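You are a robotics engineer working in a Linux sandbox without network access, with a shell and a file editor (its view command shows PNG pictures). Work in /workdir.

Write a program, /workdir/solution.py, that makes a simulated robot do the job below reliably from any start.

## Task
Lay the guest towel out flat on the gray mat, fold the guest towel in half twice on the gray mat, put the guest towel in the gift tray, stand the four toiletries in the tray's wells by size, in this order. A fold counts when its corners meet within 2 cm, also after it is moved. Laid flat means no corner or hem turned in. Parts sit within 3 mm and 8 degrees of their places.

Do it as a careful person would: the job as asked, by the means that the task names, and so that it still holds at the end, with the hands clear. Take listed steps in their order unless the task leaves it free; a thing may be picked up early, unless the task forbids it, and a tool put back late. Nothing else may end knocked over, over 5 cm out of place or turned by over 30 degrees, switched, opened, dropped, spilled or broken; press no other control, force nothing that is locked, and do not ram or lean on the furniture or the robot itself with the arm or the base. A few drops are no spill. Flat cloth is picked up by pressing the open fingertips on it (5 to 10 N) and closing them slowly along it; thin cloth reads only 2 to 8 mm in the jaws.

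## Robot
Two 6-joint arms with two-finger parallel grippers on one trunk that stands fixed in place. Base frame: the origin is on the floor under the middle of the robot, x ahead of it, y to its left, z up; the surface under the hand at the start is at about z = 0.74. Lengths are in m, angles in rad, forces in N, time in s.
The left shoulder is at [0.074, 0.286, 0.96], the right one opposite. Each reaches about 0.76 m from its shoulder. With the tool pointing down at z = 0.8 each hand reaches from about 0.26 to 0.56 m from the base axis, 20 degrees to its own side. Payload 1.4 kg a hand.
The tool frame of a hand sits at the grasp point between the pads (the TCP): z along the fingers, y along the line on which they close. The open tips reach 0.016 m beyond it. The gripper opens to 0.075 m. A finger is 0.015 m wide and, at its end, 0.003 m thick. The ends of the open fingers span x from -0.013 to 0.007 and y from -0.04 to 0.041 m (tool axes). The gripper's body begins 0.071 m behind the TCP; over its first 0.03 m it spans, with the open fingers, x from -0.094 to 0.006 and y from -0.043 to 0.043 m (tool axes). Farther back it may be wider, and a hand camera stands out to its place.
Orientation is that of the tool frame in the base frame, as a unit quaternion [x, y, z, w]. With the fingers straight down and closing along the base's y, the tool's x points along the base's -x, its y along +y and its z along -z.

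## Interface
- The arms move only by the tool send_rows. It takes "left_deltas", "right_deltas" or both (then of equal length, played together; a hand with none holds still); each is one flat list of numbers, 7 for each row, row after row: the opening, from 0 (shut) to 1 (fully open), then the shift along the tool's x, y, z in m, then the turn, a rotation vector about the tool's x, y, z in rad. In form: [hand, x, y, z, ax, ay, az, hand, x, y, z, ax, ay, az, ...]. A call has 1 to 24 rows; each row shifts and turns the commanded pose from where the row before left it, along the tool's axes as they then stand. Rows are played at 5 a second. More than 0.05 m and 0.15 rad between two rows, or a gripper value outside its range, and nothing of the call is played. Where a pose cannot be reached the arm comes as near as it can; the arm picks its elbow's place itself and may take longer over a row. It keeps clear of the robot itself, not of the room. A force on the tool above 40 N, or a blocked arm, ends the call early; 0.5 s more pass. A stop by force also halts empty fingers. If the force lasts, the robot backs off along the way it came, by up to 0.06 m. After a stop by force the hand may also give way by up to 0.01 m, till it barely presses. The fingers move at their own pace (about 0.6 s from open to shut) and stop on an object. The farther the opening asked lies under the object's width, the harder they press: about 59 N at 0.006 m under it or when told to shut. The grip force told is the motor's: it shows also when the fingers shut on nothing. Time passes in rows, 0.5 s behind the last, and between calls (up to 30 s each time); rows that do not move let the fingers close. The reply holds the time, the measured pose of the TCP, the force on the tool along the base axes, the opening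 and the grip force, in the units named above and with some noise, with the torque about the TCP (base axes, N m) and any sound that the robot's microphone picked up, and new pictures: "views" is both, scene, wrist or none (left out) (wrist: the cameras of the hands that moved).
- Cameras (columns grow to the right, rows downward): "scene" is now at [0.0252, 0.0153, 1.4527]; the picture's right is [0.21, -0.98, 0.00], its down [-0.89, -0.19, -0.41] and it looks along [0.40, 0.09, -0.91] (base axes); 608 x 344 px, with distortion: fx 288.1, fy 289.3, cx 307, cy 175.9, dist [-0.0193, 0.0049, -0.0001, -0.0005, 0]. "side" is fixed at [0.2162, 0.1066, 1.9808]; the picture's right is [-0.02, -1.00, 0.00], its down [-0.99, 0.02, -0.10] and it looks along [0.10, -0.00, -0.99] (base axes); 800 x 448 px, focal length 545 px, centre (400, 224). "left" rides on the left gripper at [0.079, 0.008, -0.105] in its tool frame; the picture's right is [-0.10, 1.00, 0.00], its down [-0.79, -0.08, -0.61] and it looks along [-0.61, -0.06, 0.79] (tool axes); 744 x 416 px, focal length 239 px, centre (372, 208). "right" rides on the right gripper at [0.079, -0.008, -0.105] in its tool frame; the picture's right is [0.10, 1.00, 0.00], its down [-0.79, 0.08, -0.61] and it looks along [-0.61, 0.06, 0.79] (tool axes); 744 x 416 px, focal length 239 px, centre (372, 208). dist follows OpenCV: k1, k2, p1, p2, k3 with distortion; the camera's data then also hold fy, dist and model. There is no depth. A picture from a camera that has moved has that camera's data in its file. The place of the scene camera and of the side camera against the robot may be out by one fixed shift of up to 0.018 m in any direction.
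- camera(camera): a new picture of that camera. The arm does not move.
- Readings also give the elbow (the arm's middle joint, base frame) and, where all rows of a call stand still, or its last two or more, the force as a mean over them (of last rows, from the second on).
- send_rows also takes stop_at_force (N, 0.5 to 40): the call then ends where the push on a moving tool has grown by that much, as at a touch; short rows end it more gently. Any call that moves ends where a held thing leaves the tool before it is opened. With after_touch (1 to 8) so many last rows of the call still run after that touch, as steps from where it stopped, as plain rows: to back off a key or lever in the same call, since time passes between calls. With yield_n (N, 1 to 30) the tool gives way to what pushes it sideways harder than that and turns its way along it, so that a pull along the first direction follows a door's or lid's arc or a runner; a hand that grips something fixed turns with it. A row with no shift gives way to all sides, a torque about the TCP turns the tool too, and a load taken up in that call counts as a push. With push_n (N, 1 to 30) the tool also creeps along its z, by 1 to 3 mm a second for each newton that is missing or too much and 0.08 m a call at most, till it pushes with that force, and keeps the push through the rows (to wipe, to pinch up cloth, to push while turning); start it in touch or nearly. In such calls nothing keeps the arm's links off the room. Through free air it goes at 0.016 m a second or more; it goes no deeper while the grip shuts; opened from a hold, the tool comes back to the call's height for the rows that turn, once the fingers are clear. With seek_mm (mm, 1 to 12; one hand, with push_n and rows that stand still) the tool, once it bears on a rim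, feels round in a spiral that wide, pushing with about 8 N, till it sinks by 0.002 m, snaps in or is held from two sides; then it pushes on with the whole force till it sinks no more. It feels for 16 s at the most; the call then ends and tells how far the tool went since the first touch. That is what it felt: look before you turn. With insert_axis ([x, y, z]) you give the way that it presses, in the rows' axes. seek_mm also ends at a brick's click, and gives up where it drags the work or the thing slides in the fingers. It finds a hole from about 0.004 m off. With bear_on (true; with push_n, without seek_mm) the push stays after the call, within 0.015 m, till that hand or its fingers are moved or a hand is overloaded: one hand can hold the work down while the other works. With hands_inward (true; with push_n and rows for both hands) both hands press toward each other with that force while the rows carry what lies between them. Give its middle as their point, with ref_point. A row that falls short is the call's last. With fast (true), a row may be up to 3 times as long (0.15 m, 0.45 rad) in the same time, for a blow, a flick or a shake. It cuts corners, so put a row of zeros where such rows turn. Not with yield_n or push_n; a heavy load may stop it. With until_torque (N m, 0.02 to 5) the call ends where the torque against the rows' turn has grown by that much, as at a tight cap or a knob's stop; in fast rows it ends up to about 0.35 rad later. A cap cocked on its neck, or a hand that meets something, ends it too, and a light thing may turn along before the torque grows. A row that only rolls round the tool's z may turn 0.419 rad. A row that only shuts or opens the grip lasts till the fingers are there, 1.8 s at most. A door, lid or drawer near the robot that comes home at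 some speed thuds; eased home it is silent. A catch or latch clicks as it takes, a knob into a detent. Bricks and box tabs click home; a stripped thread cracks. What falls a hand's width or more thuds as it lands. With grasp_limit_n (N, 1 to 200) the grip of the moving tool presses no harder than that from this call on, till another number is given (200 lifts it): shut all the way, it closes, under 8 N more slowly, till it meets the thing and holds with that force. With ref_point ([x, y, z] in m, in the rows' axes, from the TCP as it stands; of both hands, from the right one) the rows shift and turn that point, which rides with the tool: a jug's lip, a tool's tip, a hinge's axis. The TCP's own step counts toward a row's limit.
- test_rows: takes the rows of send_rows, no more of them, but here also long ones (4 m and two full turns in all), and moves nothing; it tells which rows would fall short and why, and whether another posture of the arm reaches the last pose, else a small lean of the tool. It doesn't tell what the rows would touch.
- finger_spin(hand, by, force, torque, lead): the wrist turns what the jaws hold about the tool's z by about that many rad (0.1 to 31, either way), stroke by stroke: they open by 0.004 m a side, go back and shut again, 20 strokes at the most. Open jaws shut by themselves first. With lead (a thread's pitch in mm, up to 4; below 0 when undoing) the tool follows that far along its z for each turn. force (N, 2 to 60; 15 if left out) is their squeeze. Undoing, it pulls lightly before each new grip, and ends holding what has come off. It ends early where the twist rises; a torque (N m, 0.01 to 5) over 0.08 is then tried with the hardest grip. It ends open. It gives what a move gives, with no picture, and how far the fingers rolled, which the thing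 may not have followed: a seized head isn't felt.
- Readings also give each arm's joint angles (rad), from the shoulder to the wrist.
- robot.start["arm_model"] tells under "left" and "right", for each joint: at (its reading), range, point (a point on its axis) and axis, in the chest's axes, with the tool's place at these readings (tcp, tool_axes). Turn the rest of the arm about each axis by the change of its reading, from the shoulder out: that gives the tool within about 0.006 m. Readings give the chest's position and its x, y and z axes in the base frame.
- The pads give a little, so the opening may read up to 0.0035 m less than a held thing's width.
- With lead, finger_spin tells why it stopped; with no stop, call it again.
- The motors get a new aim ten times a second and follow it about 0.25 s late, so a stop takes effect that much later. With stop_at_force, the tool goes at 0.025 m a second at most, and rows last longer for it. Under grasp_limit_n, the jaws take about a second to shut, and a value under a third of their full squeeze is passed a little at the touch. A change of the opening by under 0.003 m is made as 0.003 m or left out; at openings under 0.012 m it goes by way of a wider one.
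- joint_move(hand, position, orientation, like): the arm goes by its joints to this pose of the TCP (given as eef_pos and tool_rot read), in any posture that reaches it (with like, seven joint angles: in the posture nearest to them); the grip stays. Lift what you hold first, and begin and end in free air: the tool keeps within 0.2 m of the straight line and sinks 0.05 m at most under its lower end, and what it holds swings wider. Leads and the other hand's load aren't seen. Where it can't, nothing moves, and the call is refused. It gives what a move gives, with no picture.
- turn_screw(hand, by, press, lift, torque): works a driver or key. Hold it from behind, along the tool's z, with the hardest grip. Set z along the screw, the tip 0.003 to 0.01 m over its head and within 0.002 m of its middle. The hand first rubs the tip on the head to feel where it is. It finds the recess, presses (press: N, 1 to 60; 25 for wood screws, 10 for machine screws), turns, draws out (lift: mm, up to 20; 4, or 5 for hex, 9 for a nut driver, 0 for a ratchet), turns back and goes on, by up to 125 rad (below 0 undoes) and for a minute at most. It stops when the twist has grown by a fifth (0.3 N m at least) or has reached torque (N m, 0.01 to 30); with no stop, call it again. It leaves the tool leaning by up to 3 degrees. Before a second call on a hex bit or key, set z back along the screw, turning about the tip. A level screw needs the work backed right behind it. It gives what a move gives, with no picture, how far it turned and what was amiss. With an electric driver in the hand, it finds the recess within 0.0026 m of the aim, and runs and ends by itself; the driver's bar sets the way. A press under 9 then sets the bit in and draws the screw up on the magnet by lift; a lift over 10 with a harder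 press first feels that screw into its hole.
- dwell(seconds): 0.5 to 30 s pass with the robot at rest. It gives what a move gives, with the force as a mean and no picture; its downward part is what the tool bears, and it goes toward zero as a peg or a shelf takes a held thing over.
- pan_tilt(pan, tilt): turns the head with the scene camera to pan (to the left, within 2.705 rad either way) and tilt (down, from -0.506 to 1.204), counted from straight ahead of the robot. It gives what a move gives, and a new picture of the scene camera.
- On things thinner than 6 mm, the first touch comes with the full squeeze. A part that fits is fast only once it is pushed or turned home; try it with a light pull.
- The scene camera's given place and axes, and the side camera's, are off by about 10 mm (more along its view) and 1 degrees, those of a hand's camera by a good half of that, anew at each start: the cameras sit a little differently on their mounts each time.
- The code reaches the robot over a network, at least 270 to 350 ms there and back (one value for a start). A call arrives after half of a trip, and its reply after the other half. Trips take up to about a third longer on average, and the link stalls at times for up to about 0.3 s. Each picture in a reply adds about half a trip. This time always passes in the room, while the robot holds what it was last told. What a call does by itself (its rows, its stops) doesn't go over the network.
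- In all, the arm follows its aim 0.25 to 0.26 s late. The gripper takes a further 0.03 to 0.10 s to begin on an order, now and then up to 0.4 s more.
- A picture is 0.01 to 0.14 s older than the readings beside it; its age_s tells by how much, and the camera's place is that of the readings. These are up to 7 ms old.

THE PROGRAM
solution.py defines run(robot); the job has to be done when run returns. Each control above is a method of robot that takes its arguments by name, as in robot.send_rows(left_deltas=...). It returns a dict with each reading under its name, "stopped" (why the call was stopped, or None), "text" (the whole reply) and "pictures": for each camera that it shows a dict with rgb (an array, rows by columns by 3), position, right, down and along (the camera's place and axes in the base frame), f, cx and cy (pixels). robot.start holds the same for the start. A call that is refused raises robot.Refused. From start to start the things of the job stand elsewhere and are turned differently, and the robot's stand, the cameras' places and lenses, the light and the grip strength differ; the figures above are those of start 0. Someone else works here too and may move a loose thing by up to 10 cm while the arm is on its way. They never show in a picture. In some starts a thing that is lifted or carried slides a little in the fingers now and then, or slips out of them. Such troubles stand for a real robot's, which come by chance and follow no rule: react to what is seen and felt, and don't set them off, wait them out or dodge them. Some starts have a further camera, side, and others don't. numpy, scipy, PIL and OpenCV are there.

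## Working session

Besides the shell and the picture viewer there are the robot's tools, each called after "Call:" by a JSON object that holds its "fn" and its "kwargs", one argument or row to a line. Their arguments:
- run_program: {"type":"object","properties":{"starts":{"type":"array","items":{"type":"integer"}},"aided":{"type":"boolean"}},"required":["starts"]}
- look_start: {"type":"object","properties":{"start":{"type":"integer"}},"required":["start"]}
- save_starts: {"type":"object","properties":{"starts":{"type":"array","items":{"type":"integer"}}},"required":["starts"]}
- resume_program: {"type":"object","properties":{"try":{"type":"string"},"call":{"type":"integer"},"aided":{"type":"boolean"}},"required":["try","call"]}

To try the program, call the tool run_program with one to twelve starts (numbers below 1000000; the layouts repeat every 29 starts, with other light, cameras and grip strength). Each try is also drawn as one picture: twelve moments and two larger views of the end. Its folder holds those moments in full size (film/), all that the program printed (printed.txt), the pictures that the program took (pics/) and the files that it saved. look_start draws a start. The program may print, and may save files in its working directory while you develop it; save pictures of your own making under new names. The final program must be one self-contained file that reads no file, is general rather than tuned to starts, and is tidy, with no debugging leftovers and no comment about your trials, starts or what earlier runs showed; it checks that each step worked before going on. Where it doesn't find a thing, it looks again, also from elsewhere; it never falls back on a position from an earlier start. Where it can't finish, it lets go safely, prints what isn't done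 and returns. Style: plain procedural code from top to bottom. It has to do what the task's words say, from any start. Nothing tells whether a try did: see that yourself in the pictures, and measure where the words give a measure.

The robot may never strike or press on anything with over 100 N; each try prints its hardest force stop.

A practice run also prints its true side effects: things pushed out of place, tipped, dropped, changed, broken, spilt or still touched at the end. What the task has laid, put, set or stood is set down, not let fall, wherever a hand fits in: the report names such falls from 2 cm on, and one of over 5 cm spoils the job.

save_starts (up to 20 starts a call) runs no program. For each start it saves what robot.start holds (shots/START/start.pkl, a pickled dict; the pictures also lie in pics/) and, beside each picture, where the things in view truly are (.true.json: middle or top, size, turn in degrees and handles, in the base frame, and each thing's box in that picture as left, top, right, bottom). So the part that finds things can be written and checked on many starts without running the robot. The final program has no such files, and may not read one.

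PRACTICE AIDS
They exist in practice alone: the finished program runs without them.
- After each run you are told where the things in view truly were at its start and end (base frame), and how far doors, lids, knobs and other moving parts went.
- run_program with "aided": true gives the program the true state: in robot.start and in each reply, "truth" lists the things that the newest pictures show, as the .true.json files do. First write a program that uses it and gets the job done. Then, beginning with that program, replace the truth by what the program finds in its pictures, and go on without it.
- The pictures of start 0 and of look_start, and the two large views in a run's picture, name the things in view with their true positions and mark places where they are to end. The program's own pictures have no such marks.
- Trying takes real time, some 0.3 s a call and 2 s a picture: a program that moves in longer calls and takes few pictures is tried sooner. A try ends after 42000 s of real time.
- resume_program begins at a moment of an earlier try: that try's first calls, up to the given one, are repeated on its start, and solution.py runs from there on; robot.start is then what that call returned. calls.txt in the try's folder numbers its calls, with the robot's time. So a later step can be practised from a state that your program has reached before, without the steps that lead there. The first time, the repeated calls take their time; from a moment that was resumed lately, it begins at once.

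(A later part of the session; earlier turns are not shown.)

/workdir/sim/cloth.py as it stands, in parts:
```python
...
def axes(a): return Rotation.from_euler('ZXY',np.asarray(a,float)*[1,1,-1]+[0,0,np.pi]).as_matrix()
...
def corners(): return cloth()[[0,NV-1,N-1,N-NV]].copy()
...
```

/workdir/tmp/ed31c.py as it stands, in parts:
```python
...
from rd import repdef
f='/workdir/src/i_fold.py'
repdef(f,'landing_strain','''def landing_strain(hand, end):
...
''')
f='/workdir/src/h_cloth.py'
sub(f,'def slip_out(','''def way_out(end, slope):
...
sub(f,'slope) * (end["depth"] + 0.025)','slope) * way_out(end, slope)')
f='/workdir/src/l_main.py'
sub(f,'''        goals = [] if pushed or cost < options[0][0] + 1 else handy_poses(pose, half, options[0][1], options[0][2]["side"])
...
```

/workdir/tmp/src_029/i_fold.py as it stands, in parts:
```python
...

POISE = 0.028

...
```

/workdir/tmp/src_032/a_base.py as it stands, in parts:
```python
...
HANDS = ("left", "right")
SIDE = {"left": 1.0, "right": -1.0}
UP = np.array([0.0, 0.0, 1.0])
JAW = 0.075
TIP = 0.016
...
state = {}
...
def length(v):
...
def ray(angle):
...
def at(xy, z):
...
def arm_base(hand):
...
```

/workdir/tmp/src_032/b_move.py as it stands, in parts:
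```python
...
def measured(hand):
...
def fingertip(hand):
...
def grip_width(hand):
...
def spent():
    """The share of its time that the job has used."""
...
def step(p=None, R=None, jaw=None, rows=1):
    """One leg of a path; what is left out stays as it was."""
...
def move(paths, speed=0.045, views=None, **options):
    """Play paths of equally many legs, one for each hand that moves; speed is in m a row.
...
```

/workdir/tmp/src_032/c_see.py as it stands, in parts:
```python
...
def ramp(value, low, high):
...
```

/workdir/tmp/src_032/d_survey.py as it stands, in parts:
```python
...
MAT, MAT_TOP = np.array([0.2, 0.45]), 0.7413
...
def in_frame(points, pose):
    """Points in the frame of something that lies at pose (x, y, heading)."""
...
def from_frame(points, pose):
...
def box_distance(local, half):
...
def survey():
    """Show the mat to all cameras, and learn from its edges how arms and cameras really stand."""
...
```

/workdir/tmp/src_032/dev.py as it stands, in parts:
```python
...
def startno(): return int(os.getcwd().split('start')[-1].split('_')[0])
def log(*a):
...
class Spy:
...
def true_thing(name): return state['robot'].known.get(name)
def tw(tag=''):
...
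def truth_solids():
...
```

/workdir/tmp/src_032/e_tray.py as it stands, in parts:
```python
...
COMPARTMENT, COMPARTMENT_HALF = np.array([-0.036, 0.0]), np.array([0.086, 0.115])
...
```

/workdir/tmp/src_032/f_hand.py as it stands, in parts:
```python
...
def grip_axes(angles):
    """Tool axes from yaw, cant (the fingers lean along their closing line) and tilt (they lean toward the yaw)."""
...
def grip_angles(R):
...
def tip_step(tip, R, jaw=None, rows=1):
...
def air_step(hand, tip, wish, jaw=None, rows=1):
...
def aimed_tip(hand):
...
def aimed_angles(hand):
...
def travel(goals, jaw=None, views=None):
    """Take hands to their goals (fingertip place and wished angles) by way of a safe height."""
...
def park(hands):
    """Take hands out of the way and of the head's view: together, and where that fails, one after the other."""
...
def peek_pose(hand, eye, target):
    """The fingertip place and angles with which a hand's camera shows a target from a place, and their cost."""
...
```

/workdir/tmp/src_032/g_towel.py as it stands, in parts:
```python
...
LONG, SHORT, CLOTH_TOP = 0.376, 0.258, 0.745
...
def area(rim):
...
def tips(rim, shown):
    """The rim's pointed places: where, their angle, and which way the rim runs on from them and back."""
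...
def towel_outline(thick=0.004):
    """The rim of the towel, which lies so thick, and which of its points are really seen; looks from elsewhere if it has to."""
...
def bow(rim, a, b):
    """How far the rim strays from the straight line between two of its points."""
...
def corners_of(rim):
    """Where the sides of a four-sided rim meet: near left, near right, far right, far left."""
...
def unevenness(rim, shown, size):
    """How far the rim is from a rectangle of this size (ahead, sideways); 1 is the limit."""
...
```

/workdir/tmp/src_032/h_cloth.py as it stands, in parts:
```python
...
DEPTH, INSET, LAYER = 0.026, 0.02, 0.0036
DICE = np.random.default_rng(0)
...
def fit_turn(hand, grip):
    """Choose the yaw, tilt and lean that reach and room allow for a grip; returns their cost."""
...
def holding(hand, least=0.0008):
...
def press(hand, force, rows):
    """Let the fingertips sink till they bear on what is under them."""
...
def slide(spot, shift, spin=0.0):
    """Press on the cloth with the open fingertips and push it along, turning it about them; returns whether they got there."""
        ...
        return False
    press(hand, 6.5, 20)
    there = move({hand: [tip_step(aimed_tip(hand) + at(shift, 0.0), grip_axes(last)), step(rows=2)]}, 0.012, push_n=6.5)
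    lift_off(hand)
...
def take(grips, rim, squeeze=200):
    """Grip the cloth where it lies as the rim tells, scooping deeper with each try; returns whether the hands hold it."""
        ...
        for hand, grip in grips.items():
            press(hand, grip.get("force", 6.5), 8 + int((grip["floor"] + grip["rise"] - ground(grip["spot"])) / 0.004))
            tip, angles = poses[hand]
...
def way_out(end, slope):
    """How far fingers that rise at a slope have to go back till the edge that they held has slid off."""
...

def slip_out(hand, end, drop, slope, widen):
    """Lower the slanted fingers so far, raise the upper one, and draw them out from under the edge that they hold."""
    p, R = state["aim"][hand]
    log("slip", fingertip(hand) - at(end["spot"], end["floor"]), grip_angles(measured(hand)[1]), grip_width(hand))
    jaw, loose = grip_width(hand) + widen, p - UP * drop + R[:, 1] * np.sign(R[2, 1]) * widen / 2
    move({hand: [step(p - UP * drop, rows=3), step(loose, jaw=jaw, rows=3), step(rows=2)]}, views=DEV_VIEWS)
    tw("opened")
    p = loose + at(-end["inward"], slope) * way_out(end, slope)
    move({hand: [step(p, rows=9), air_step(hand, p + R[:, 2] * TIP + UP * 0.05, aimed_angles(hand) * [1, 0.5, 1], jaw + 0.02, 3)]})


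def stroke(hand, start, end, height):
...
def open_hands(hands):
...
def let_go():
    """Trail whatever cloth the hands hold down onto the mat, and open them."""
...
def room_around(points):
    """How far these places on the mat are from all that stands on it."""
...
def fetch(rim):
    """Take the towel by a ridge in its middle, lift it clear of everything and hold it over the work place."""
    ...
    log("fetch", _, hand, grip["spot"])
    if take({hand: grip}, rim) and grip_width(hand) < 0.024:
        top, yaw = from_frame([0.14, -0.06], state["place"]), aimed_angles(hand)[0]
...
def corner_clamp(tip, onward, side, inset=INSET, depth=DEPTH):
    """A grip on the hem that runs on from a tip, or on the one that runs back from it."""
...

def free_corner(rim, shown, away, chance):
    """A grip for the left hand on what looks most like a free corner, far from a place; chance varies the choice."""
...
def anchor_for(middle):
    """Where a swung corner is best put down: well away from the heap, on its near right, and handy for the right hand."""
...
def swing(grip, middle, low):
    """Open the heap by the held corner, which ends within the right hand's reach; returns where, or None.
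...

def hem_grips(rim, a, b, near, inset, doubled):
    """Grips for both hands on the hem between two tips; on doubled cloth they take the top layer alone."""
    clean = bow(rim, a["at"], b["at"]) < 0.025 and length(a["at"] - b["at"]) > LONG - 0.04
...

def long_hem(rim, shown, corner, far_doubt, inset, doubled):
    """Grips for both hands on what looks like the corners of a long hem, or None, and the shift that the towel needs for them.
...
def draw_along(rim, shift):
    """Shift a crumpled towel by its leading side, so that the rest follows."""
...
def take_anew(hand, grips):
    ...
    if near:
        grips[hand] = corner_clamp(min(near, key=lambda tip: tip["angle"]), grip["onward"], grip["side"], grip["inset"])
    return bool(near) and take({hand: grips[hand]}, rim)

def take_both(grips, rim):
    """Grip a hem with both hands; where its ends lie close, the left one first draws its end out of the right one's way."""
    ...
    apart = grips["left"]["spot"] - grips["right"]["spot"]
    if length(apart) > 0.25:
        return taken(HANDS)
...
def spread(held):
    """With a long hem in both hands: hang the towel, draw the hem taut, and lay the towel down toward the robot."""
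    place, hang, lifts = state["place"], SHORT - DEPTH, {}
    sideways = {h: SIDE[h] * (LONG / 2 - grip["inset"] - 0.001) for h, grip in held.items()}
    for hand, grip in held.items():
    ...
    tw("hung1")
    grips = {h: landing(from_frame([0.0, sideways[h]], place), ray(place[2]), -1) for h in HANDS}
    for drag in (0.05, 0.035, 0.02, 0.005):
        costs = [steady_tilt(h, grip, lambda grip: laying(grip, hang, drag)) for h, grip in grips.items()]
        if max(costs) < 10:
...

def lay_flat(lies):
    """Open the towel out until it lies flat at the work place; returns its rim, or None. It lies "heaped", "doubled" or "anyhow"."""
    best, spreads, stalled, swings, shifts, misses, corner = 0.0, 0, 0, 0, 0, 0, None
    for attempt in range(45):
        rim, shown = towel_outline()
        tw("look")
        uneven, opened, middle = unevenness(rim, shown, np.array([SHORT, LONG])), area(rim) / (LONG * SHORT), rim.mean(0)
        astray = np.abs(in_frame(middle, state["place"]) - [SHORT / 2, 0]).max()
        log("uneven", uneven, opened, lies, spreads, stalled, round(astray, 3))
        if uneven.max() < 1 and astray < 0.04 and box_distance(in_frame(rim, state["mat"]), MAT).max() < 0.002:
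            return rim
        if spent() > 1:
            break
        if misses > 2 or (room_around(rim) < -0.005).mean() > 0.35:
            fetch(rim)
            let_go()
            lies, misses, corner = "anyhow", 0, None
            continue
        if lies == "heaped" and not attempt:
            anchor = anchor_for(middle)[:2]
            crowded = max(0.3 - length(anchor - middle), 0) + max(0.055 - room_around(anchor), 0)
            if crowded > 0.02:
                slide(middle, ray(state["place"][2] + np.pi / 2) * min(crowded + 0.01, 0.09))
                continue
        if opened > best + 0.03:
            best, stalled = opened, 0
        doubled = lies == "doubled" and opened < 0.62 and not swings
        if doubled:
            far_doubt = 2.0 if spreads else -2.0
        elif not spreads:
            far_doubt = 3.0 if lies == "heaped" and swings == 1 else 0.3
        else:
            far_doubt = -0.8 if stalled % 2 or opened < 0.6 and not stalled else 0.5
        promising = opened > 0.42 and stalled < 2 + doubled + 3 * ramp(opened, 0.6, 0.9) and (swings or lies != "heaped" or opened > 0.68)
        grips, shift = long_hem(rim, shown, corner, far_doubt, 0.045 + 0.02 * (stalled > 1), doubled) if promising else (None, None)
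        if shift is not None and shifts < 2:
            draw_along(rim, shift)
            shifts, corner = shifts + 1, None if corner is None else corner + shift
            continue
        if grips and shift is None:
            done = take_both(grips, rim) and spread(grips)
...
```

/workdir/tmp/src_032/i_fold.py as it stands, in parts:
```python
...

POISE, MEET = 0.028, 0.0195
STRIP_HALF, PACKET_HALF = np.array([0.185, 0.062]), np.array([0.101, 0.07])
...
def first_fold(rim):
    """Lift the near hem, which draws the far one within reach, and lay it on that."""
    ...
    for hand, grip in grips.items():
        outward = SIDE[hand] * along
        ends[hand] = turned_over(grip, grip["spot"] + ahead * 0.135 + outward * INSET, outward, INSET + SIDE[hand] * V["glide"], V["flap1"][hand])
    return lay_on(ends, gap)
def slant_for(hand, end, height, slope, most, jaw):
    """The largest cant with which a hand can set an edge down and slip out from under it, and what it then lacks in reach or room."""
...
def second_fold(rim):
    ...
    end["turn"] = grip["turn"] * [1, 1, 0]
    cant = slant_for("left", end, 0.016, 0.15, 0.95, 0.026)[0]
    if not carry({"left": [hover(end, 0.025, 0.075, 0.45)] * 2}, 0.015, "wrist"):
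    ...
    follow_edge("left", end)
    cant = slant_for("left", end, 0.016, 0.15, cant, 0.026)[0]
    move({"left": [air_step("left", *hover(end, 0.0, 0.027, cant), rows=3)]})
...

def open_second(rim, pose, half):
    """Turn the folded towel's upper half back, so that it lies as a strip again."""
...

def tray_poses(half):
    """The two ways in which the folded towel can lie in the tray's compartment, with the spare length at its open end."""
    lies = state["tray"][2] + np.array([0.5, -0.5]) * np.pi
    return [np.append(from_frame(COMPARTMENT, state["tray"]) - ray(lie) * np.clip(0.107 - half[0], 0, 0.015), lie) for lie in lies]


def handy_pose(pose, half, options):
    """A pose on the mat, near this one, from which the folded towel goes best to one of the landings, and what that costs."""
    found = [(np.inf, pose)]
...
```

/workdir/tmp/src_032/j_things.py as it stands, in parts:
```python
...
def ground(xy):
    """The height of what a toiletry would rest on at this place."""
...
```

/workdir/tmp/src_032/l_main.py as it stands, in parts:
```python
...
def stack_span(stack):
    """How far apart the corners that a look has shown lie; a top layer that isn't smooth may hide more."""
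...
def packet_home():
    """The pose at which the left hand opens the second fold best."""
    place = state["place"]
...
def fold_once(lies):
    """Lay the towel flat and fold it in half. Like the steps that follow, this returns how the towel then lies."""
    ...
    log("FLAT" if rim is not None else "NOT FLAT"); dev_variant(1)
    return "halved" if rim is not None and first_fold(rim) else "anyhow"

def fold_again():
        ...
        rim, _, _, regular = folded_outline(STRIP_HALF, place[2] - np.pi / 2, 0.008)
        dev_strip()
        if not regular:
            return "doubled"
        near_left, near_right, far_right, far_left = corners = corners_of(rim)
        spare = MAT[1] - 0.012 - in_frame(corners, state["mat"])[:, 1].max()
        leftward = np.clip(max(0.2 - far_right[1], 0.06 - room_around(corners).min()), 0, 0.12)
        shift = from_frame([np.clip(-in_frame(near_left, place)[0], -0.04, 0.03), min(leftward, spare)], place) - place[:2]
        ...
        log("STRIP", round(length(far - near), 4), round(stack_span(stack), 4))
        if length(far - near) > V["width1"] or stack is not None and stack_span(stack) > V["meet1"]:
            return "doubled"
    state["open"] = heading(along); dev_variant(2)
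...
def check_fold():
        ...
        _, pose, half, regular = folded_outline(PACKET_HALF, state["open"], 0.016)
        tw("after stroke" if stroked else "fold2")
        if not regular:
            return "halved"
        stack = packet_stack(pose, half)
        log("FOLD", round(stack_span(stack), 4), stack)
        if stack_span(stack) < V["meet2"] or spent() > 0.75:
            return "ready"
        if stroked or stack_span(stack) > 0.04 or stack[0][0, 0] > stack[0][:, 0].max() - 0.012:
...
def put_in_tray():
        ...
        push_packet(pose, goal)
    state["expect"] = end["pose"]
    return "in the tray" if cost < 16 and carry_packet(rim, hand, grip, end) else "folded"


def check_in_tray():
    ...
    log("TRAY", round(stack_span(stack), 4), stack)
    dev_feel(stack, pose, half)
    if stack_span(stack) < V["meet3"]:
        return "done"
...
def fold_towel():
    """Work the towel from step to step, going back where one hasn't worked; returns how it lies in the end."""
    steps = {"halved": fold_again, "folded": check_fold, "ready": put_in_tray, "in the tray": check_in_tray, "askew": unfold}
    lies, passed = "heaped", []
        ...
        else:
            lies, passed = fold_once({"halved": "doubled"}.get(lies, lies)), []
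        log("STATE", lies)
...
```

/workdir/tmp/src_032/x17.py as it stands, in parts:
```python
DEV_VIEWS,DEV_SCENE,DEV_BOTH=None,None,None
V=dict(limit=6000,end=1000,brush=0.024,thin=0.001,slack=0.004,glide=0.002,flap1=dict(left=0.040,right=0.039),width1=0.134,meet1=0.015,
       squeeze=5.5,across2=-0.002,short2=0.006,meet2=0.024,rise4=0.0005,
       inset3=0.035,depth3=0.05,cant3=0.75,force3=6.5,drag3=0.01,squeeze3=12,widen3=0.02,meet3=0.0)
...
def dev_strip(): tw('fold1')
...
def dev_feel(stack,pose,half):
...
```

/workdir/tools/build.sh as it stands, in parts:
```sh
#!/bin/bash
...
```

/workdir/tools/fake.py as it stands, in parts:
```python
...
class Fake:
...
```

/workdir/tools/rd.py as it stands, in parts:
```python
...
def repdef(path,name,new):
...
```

```bash
cd /workdir; cat tools/sub.py tools/rd.py; cp -r src tmp/src_032b; cat > tmp/e1.py <<'EOF'
import sys; sys.path.insert(0,'tools')
from sub import sub
from rd import repdef
H,I,L='src/h_cloth.py','src/i_fold.py','src/l_main.py'
repdef(H,'press','''def press(hand, force, rows, highest):
    """Let the fingertips sink till they bear on what is under them, which is hardly higher than this."""
    down = {"insert_axis": (-state["aim"][hand][1][2]).tolist()} if abs(aimed_angles(hand)[2]) > 0.15 else {}
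    for _ in range(3):
        move({hand: [step(rows=rows)]}, push_n=force, **down)
        if fingertip(hand)[2] < highest:
            break
    for _ in range(4):
        if state["reply"][hand + "_ft_force"][2] < 5:
            move({hand: [step(state["aim"][hand][0] - UP * 0.003), step(rows=2)]})
''')
sub(H,'''    press(hand, 6.5, 20)
''','''    move({hand: [tip_step(at(spot, level + 0.03), grip_axes(angles), rows=3)]})
    press(hand, 6.5, 12, level + 0.018)
    log("pressed", fingertip(hand)[2] - level)
''')
sub(H,'''press(hand, grip.get("force", 6.5), 8 + int((grip["floor"] + grip["rise"] - ground(grip["spot"])) / 0.004))''',
 '''level = grip["floor"] + grip["rise"]
            press(hand, grip.get("force", 6.5), 8 + int((level - ground(grip["spot"])) / 0.004), level + 0.02)''')
repdef(H,'slip_out','''def slip_out(hand, end, drop, slope, widen):
    """Lower the slanted fingers so far, raise the upper one, and draw them out from under the edge that they hold."""
    p, R = state["aim"][hand]
    log("slip", fingertip(hand) - at(end["spot"], end["floor"]), grip_angles(measured(hand)[1]), grip_width(hand))
    jaw = max(grip_width(hand) + widen, 0.028)
    loose = p - UP * drop + R[:, 1] * np.sign(R[2, 1]) * (jaw - grip_width(hand)) / 2
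    move({hand: [step(p - UP * drop, rows=3), step(loose, jaw=jaw, rows=3), step(rows=2)]}, views=DEV_VIEWS)
    tw("opened")
    p = loose + at(-end["inward"], slope) * way_out(end, slope)
    move({hand: [step(p, rows=9), air_step(hand, p + R[:, 2] * TIP + UP * 0.05, aimed_angles(hand) * [1, 0.5, 1], jaw + 0.02, 3)]})
''')
repdef(H,'feel','')
repdef(H,'free_corner','''def free_corner(rim, shown, place, pull, chance):
    """A grip for the left hand on what looks most like a free corner; chance varies the choice.

    A pull above zero favours corners near a place, one below zero those far from it."""
    options = []
    for tip in tips(rim, shown):
        looks = 0.8 * abs(tip["angle"] - 1.57) + pull * length(tip["at"] - place) - 2 * (pull > 0) + 3 * tip["at"][0] + chance * DICE.random()
        for side in (1, -1):
            grip = corner_clamp(tip, False, side)
            options.append((looks + 0.3 * fit_turn("left", grip) + 0.3 * (side > 0), grip))
    cost, grip = min(options, key=lambda option: option[0], default=(np.inf, None))
    return grip if cost < 1.5 + chance else None
''')
repdef(H,'hem_grips','''def lean_apart(grips):
    """Lean hands that work close together away from each other."""
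    for hand, other in (HANDS, HANDS[::-1]):
        across = grips[other]["spot"] - grips[hand]["spot"]
        grips[hand]["tilt"] = np.sign(across @ ray(grips[hand]["yaw"])) * np.clip((0.25 - length(across)) / 0.16, 0, 0.4)


def hem_grips(rim, a, b, near, inset, tucked):
    """Grips for both hands on the hem between two tips.

    What a straight hem lacks in length may be tucked in at one hand's end; that hand grips past the tuck, so that it falls open."""
    straight, tuck, grips = bow(rim, a["at"], b["at"]) < 0.025, LONG - length(a["at"] - b["at"]), {}
    for hand, tip in (("right", b if near else a), ("left", a if near else b)):
        past = straight and hand == tucked and 0.03 < tuck < 0.085
        wide = straight and tuck < (0.03 if tucked else 0.04) and (tip["angle"] < 1.62 or hand == "right")
        grips[hand] = corner_clamp(tip, tip is a, -1 if near else 1, min(tuck + 0.022, 0.085) if past else inset if wide else INSET)
        grips[hand]["tuck"] = tuck * past
    if any(grip["tuck"] for grip in grips.values()):
        lean_apart(grips)
    return grips
''')
sub(H,'def long_hem(rim, shown, corner, far_doubt, inset, doubled):','def long_hem(rim, shown, corner, far_doubt, inset, tucked):')
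sub(H,'hem_grips(rim, a, b, near, inset, doubled)\n            cost','hem_grips(rim, a, b, near, inset, tucked)\n            cost')
sub(H,'''        grips[hand] = corner_clamp(min(near, key=lambda tip: tip["angle"]), grip["onward"], grip["side"], grip["inset"])''',
'''        grip.update(corner_clamp(min(near, key=lambda tip: tip["angle"]), grip["onward"], grip["side"], grip["inset"]), tilt=grip["tilt"])''')
sub(H,'''take({hand: grips[hand]}, rim)''','''take({hand: grip}, rim)''')
sub(H,'''    if length(apart) > 0.25:''','''    if length(apart) > 0.25 or any(grip["tuck"] for grip in grips.values()):''')
sub(H,'''SIDE[h] * (LONG / 2 - grip["inset"] - 0.001)''','''SIDE[h] * (LONG / 2 - grip["inset"] - grip["tuck"] - 0.001)''')
sub(H,'''-1) for h in HANDS}
    for drag in''','''-1) for h in HANDS}
    lean_apart(grips)
    for drag in''')
repdef(H,'lay_flat','''def lay_flat(lies):
    """Open the towel out until it lies flat at the work place; returns its rim, or None.

    It lies "heaped" as at the start, "askew" after a fold that hasn't worked, "unhandy" for the first fold, or "anyhow"."""
    best, spreads, stalled, swings, shifts, misses, corner = 0.0, 0, 0, 0, 0, 0, None
    for attempt in range(45):
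        rim, shown = towel_outline()
        tw("look")
        uneven, opened, middle = unevenness(rim, shown, np.array([SHORT, LONG])), area(rim) / (LONG * SHORT), rim.mean(0)
        astray = np.abs(in_frame(middle, state["place"]) - [SHORT / 2, 0]).max()
        log("uneven", uneven, opened, lies, spreads, stalled, round(astray, 3))
        on_mat = box_distance(in_frame(rim, state["mat"]), MAT).max() < 0.002
        if uneven.max() < 1 and astray < 0.04 and on_mat and (attempt or lies != "unhandy"):
            return rim
        if spent() > 1:
            break
        if misses > 2 or (room_around(rim) < -0.005).mean() > 0.35:
            fetch(rim)
            let_go()
            lies, misses, corner = "anyhow", 0, None
            continue
        if lies == "heaped" and not attempt:
            anchor = anchor_for(middle)[:2]
            crowded = max(0.3 - length(anchor - middle), 0) + max(0.055 - room_around(anchor), 0)
            if crowded > 0.02:
                slide(middle, ray(state["place"][2] + np.pi / 2) * min(crowded + 0.01, 0.09))
                continue
        if opened > best + 0.03:
            best, stalled = opened, 0
        if spreads:
            far_doubt = -0.8 if stalled % 2 or opened < 0.6 and not stalled else 0.5
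        else:
            far_doubt = 3.0 if lies == "heaped" and swings == 1 else 0.3
        promising = opened > (0.42 if swings or lies == "anyhow" else 0.68) and stalled < 2 + 2 * ramp(opened, 0.6, 0.9)
        tucked = (None, "right", "right", "left", "right", "left")[min(spreads, 4 + spreads % 2)]
        grips, shift = long_hem(rim, shown, corner, far_doubt, 0.045 + 0.02 * (stalled > 1), tucked) if promising else (None, None)
        if shift is not None and shifts < 2:
            draw_along(rim, shift)
            shifts, corner = shifts + 1, None if corner is None else corner + shift
            continue
        if grips and shift is None:
            done = take_both(grips, rim) and spread(grips)
            spreads, stalled, corner = spreads + done, stalled + 1, None if done or stalled else corner
            if not done and holding("left") and not holding("right") and aimed_tip("left")[2] > 0.82:
                log("LOST")
                open_hands(["right"])
                park(["right"])
                corner = swing(grips["left"], middle, False)
                best, spreads, swings = 0.0, 0, swings + 1
        else:
            if lies == "askew" and not swings:
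                grip = free_corner(rim, shown, state["corners"], 14, 0.7 * misses)
            else:
                grip = free_corner(rim, shown, middle if corner is None else corner, -8, 0.7 * (attempt > 1))
            corner = swing(grip, middle, lies == "heaped" and not swings) if grip and take({"left": grip}, rim) else None
            done = corner is not None
            best, spreads, swings = 0.0, 0, swings + done
        shifts, misses = 0, 0 if done else misses + 1
        if not done:
            log("MISS")
            let_go()
    return None
''')
# folding
sub(I,'POISE, MEET = 0.028, 0.0195','POISE = 0.028')
sub(I,'''        outward = SIDE[hand] * along
''','''        outward, flap = SIDE[hand] * along, V["flap1"][hand] + 0.009 * (ramp(grip_width(hand), 0.0025, 0.0031) - 1)
''')
sub(I,'''INSET + SIDE[hand] * V["glide"], V["flap1"][hand])''','''INSET + SIDE[hand] * V["glide"], flap)''')
sub(I,'slant_for("left", end, 0.016, 0.15, 0.95, 0.026)','slant_for("left", end, 0.016, 0.15, 0.95, 0.028)')
sub(I,'slant_for("left", end, 0.016, 0.15, cant, 0.026)','slant_for("left", end, 0.016, 0.15, cant, 0.028)')
repdef(I,'open_second','')
repdef(I,'tray_poses','''def tray_poses(half):
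    """The two ways in which the folded towel can lie in the tray's compartment, with the spare length at its open end.

    They allow for the way it hangs aslant from a grip near its corners."""
    middle = from_frame(COMPARTMENT, state["tray"])
    lead = np.array([0.004 - np.clip(0.107 - half[0], 0, 0.015), V["aside3"]])
    return [np.append(from_frame(lead, np.append(middle, lie)), lie + V["yaw3"]) for lie in state["tray"][2] + np.array([0.5, -0.5]) * np.pi]
''')
# main
sub(L,'''    return "halved" if rim is not None and first_fold(rim) else "anyhow"''','''    return "anyhow" if rim is None else "halved" if first_fold(rim) else "unhandy"''')
sub(L,'''        dev_strip()
        if not regular:
            return "doubled"
        near_left, near_right, far_right, far_left = corners = corners_of(rim)
''','''        dev_strip()
        near_left, near_right, far_right, far_left = corners = corners_of(rim)
        state["corners"] = far_left
        if not regular:
            return "askew"
''')
sub(L,'''V["meet1"]:
            return "doubled"''','''V["meet1"]:
            return "askew"''')
sub(L,'''        tw("after stroke" if stroked else "fold2")
''','''        tw("after stroke" if stroked else "fold2")
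        state["corners"] = from_frame(half, pose)
''')
sub(L,'''        log("FOLD", round(stack_span(stack), 4), stack)
''','''        log("FOLD", round(stack_span(stack), 4), stack)
        dev_oblique(pose, half)
''')
sub(L,'    dev_feel(stack, pose, half)\n','    dev_oblique(pose, half)\n')
sub(L,'''    state["expect"] = end["pose"]
    return "anyhow" if cost > 16''','''    state["expect"] = end["pose"]
    state["corners"] = from_frame(half, end["pose"])
    return "anyhow" if cost > 16''')
repdef(L,'unfold','')
sub(L,''', "in the tray": check_in_tray, "askew": unfold}''',''', "in the tray": check_in_tray}''')
sub(L,'''fold_once({"halved": "doubled"}.get(lies, lies)), []''','''fold_once("askew" if lies in steps else lies), []''')
sub(L,'"""The pose at which the left hand opens the second fold best."""','"""The pose at which the left hand opens the folded towel best."""')
EOF
python tmp/e1.py; grep -n "def feel\|def unfold\|def open_second" src/[a-l]_*.py; sed -n '/^def stroke/,/^def open_hands/p' src/h_cloth.py | tail -8
```

```text
def sub(f,a,b):
    s=open(f).read(); assert s.count(a)==1,(f,a,s.count(a)); open(f,'w').write(s.replace(a,b))
import re
def repdef(path,name,new):
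    s=open(path).read(); m=re.search(r'^def '+name+r'\(.*?(?=^\n\n(?:def |# -)|\Z)',s,re.S|re.M); assert m,name
    open(path,'w').write(s[:m.start()]+new.strip('\n')+'\n'*bool(new.strip())+s[m.end():] if new.strip() else s[:m.start()]+s[m.end():].lstrip('\n'))
        move({hand: [over]})
        settle({hand: over[:2]})
        move({hand: [air_step(hand, *hover(lying, back, height, 0.3), rows=2) for back in np.linspace(run, 0, 5)]})
        log("stroked", fingertip(hand)[2] - MAT_TOP)
        move({hand: [air_step(hand, *hover(lying, 0.0, height + 0.05, 0.15))]})


def open_hands(hands):
```

```bash
cd /workdir; cat > src/x19.py <<'EOF'

DEV_VIEWS,DEV_SCENE,DEV_BOTH=None,None,None
V=dict(limit=6000,end=640,brush=0.024,slack=0.008,glide=0.002,flap1=dict(left=0.034,right=0.0365),width1=0.134,meet1=0.0165,
       squeeze=5.5,across2=-0.010,short2=0.006,meet2=0.026,
       inset3=0.045,depth3=0.05,cant3=0.75,force3=6.5,drag3=0.01,squeeze3=12,widen3=0.02,meet3=0.0,aside3=-0.011,yaw3=0.05)
COUNT={}
def now(): return state['reply']['time_s']
def fake(): return 'fake' in os.getcwd()
def spent(): return 1.01*(now()>V['end'])
def dev_stop(lies): return False
def dev_strip(): tw('fold1')
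def dev_stack(found,corner,axes,cost): tw('peek'); log('stack',None if found is None else (np.round(corner+found[0]@axes,4).tolist(),round(float(found[1]),2)),axes.tolist(),round(cost,2))
def dev_oblique(pose,half):
    floor=ground(pose[:2])
    for tag,target,eyes in (('out',half-0.005,((0.1,0.1,0.135),(0.08,0.08,0.135),(0.1,0.1,0.17))),('crease',half*[1,-1]-[0.02,-0.005],((0.0,-0.005,0.18),(0.0,-0.005,0.21)))):
        options=[]
        for hand in HANDS:
            for k,eye in enumerate(eyes):
                goal,cost=peek_pose(hand,at(from_frame(target+eye[:2],pose),floor+eye[2]),at(from_frame(target,pose),floor+0.012))
                options.append((cost+0.5*k+2*length(from_frame(target,pose)-arm_base(hand))+0.3*(hand=='right'),hand,goal))
        cost,hand,goal=min(options,key=lambda o:o[0])
        if cost<12:
            park([o for o in HANDS if o!=hand])
            if travel({hand:goal},JAW,'wrist'): tw('oblique'); log('OBL',tag,hand,round(cost,2),pose.tolist(),half.tolist(),floor)
def dev_variant(stage):
    v=startno()//29%12; k=COUNT[stage]=COUNT.get(stage,v-1)+1
    if stage==2: V.update(across2=(-0.009,-0.013)[(k+v//2)%2])
    if stage==3: V.update(force3=(6.5,10)[k//2%2],squeeze3=(12,200)[k%2])
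    if stage<4: log(V)
real_look_around,job=look_around,run
def look_around():
    if fake(): survey(); truth_solids(); return True
    ok=real_look_around(); log('survey',ok,state.get('mat'),state.get('tray'),true_thing('gift tray'),state['solids'].get('board')); state['late']=V['end']+60
    return ok
if 'fake' in os.getcwd():
    def take_stock(s): return s
def run(robot):
    try: job(Spy(robot))
    except Exception:
        import traceback; log('ERROR',traceback.format_exc()); print(traceback.format_exc()[-300:])
EOF
tools/build.sh a_base b_move c_see d_survey e_tray f_hand g_towel h_cloth i_fold j_things k_wells l_main dev x19; python tools/undef.py | head; cat tools/fake.py | head -70
```

```text
2691 solution.py
undefined {'trouble'} unused {'next_job', 'note', '__init__', '__getattr__', 'restore', 'rec'}
# offline smoke test: flat-shaded pictures, perfect arms, towel follows a script
import sys,pickle,numpy as np,os,json,importlib.util,cv2,copy,time
sys.path.insert(0,'/workdir/tools')
import viz
from scipy.spatial.transform import Rotation as Rot
class Fake:
    class Refused(Exception): pass
    def __init__(s,n,mod):
        s.start=pickle.load(open(f'/workdir/shots/{n%29}/start.pkl','rb')); s.m=mod; s.T=viz.truth(n)
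        s.start['truth']=list(s.T.values()); s.r=dict(s.start); s.k=0; s.mount={}; s.releases=0; s.held=False; s.shut=False
        for h in('left','right'):
            p,R=s.pose(s.start,h); q=s.start['pictures'][h]; s.mount[h]=R.T@(np.array(q['position'])-p),R.T@np.column_stack([q['right'],q['down'],q['along']])
        s.head=dict(s.start['pictures']['scene']); s.mat=np.array(s.T['gray mat_top']['top'][:2])
    def pose(s,r,h): return np.array(r[h+'_eef_pos']),Rot.from_quat(r[h+'_tool_rot']).as_matrix()
    def latch(s):
        e=s.m.state.get('expect'); g=s.m.ground; cur=getattr(s,'pk',None)
        if e is not None and (getattr(s,'rel',4)!=s.releases or g(e[:2])==s.m.MAT_TOP and (cur is None or g(cur[:2])==s.m.MAT_TOP)): s.pk=e; s.rel=s.releases
        return getattr(s,'pk',None)
    def towel(s):
        k=s.releases-1; m=s.m; f=lambda P:m.from_frame(np.array(P),m.state['place'])
        if k<0:
            e=pickle.load(open('/workdir/tmp/rims.pkl','rb'))[0]; o=s.mat-[0.371,0.19]; return e[4][:,:2]+o,e[2][::3]+o
        if k==0: P=f([[0.06,0.15],[0.06,-0.18],[0.3,-0.06],[0.31,0.15]]); return P[[3,0,1,2]],P
        if k==1 and s.held and s.r['left_eef_pos'][2]>0.79 and s.r['right_eef_pos'][2]>0.79 and s.r['left_grip_width']<0.01 and s.r['right_grip_width']<0.01: P=f([[0.02,0.188],[0.02,-0.188],[0.155,-0.188],[0.155,0.188]])
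        elif k==1: P=f([[0,0.188],[0,-0.188],[0.258,-0.188],[0.258,0.188]])
        elif k==2: P=f([[0.02,0.188],[0.02,-0.188],[0.15,-0.188],[0.15,0.188]])
        elif s.latch() is not None: P=m.from_frame(np.array([[.098,.068],[-.098,.068],[-.098,-.068],[.098,-.068]]),s.latch())
        else: P=f((np.array([[0.025,0.188],[0.025,0.005],[0.155,0.005],[0.155,0.188]])-[0,0.0])*[1,-1])[::-1]
        return P,P
    def render(s,name,r):
        q=dict(s.head if name=='scene' else s.start['pictures'][name])
        if name!='scene':
            p,R=s.pose(r,name); cp,cR=s.mount[name]; A=R@cR; q.update(position=p+R@cp,right=A[:,0],down=A[:,1],along=A[:,2])
        q={k:(np.array(v) if isinstance(v,list) else v) for k,v in q.items()}
        if q.get('dist') is None: q.pop('dist',None)
        im=np.zeros_like(q['rgb']); im[:]=(200,155,105)
        def poly(P,col):
            P=np.concatenate([np.linspace(a,b,20) for a,b in zip(P,np.roll(P,-1,0))]); uv=viz.proj(q,P)-0.5; uv=np.clip(uv[np.isfinite(uv).all(1)],-9000,9000)
            if len(uv)>2: cv2.fillPoly(im,[np.round(uv*16).astype(np.int32)],col,cv2.LINE_AA,4)
        poly(viz.rect(s.mat,[0.4,0.9],0,0.7413)[::30],(150,150,150))
        b=s.T['black prep board']; poly(viz.rect(b['centre'],b['size'],b['yaw'],0.75)[::30],(70,70,72))
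        b=s.T['gift tray']; poly(viz.rect(b['centre'],b['size'],b['yaw'],0.774)[::30],(105,80,70))
        P=s.towel()[1]; poly(np.c_[P,np.full(len(P),0.745 if s.releases<4 else s.m.ground(P.mean(0))+0.015)],(160,135,200))
        if name!='scene':
            for side in(1,-1):
                uv=viz.proj(q,p+s.m.finger_points(r[name+'_grip_width']+0.002,side)@R.T)-0.5; cv2.fillConvexPoly(im,cv2.convexHull(np.round(uv).astype(np.int32)),(35,35,35))
        q['rgb']=im; return q
    def done(s,r,cams):
        r['pictures']={c:s.render(c,r) for c in cams}; t=copy.deepcopy(s.start['truth'])
        for x in t:
            if x['name']=='guest towel': x['own_corners']=np.c_[s.towel()[0],np.full(4,0.743)].tolist(); x['lies_open']=1.0 if s.releases==2 else 0.4
        r['truth']=t; s.r=r; return r
    def pan_tilt(s,pan,tilt):
        a=np.array([np.cos(pan)*np.cos(tilt),np.sin(pan)*np.cos(tilt),-np.sin(tilt)]); r=np.array([np.sin(pan),-np.cos(pan),0])
        s.head.update(along=a,right=r,down=np.cross(a,r)); return s.done(dict(s.r),['scene'])
    def camera(s,camera): return s.done(dict(s.r),[camera])
    def send_rows(s,**k):
        r=dict(s.r); lim=3 if k.get('fast') else 1; s.k+=1; hs=[h for h in('left','right') if h+'_deltas' in k]; r['stopped']=None; r['text']=''
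        for h in hs:
            p,R=s.pose(r,h)
            rows=np.array(k[h+'_deltas']).reshape(-1,7); assert 1<=len(rows)<=24
            bad=9;room=9
            for row in rows:
                assert np.linalg.norm(row[1:4])<=0.05*lim+1e-9 and np.linalg.norm(row[4:])<=0.15*lim+1e-9
                p=p+R@row[1:4];R=R@Rot.from_rotvec(row[4:]).as_matrix()
                bad=min(bad,s.m.reach_margin(h,p,R)); room=min(room,s.m.clearance(p+s.m.hand_points(h,row[0]*0.075)@R.T).min())
            if bad<0 or room<-0.009: print('  call',s.k,h,'margin',round(float(bad),3),'room',round(float(room),3),p.round(3),s.m.joint_angles(h,p,R)[0].round(1))
            if 'push_n' in k: A=R@np.array(k.get('insert_axis',[0,0,1.])); p=p+A*(s.m.ground(p[:2])+0.0032-p[2]-0.016*R[2,2])/A[2]; s.held=True; r[h+'_ft_force']=[0,0,10]
            r[h+'_eef_pos']=p.tolist();r[h+'_tool_rot']=Rot.from_matrix(R).as_quat().tolist();r[h+'_grip_width']=max(0.005,row[0]*0.075)
        if s.held and 'push_n' not in k and row[0]>0.1 and all(r[h+'_grip_width']>0.01 for h in('left','right')) and s.shut: s.held=False; s.releases+=1
```

```bash
cd /workdir; time PAT='STATE|ERROR|plan|call|OBL|lies' python tools/fake.py 3161 3165 2>&1 | cut -c1-200 | head -50
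```

```text
Not done: the towel isn't folded and in the tray, and the toiletries aren't in their wells
3161 ok sim 657 calls 227 real 12
[122] STATE halved
[181] STATE folded
[196] OBL out right 1.64 [0.34582176995546304, 0.15271207753721233, -1.5707963267948966] [0.09200000000000008, 0.06600000000000006] 0.7413
[204] OBL crease left 0.72 [0.34582176995546304, 0.15271207753721233, -1.5707963267948966] [0.09200000000000008, 0.06600000000000006] 0.7413
[204] STATE ready
[207] plan 0.65 0.6
[240] STATE in the tray
[244] lies [ 0.0005 -0.0006] 0.001237076360685041 [0.0013 0.0258] [0.0247 0.0042]
[250] OBL out right 1.05 [0.4114422808700545, -0.062387897116487255, -3.0903555772291083] [0.0989653348600128, 0.0694948280910344] 0.7565
[257] OBL crease left 0.9 [0.4114422808700545, -0.062387897116487255, -3.0903555772291083] [0.0989653348600128, 0.0694948280910344] 0.7565
[290] STATE askew
[657] STATE anyhow
Not done: the towel isn't folded and in the tray, and the toiletries aren't in their wells
3165 ok sim 666 calls 232 real 13
[122] STATE halved
[180] STATE folded
[189] OBL out left 1.59 [0.3461104308300473, 0.2414675699406733, -1.5707963267948963] [0.09300000000000008, 0.06600000000000009] 0.7413
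[192] OBL crease left 0.59 [0.3461104308300473, 0.2414675699406733, -1.5707963267948963] [0.09300000000000008, 0.06600000000000009] 0.7413
[192] STATE ready
[196] plan 12.64 0.11
[213] plan 0.33 0.11
[246] STATE in the tray
[249] lies [0.     0.0003] 0.0005986791966900995 [0.0239 0.0104] [0.003  0.0184]
[255] OBL out left 0.77 [0.3998860888110846, -0.00997508719144679, 1.6563015910314731] [0.0990317323326214, 0.06964349229675243] 0.7565
[258] OBL crease left 1.09 [0.3998860888110846, -0.00997508719144679, 1.6563015910314731] [0.0990317323326214, 0.06964349229675243] 0.7565
[290] STATE askew
[666] STATE anyhow
real	0m26.315s
user	0m27.807s
sys	0m0.242s
```

```bash
cd /workdir; sed -i 's/end=640/end=900/' src/x19.py; tools/build.sh a_base b_move c_see d_survey e_tray f_hand g_towel h_cloth i_fold j_things k_wells l_main dev x19; cp -r src tmp/src_033; python -c "print([3480+29*v+l for v,l in enumerate([1,2,4,6,7,9,11,12,14,16,18,19])])"; df -h /workdir | tail -1
```

```text
2691 solution.py
[3481, 3511, 3542, 3573, 3603, 3634, 3665, 3695, 3726, 3757, 3788, 3818]
/dev/vda        252G  4.7G   77G   6% /
```

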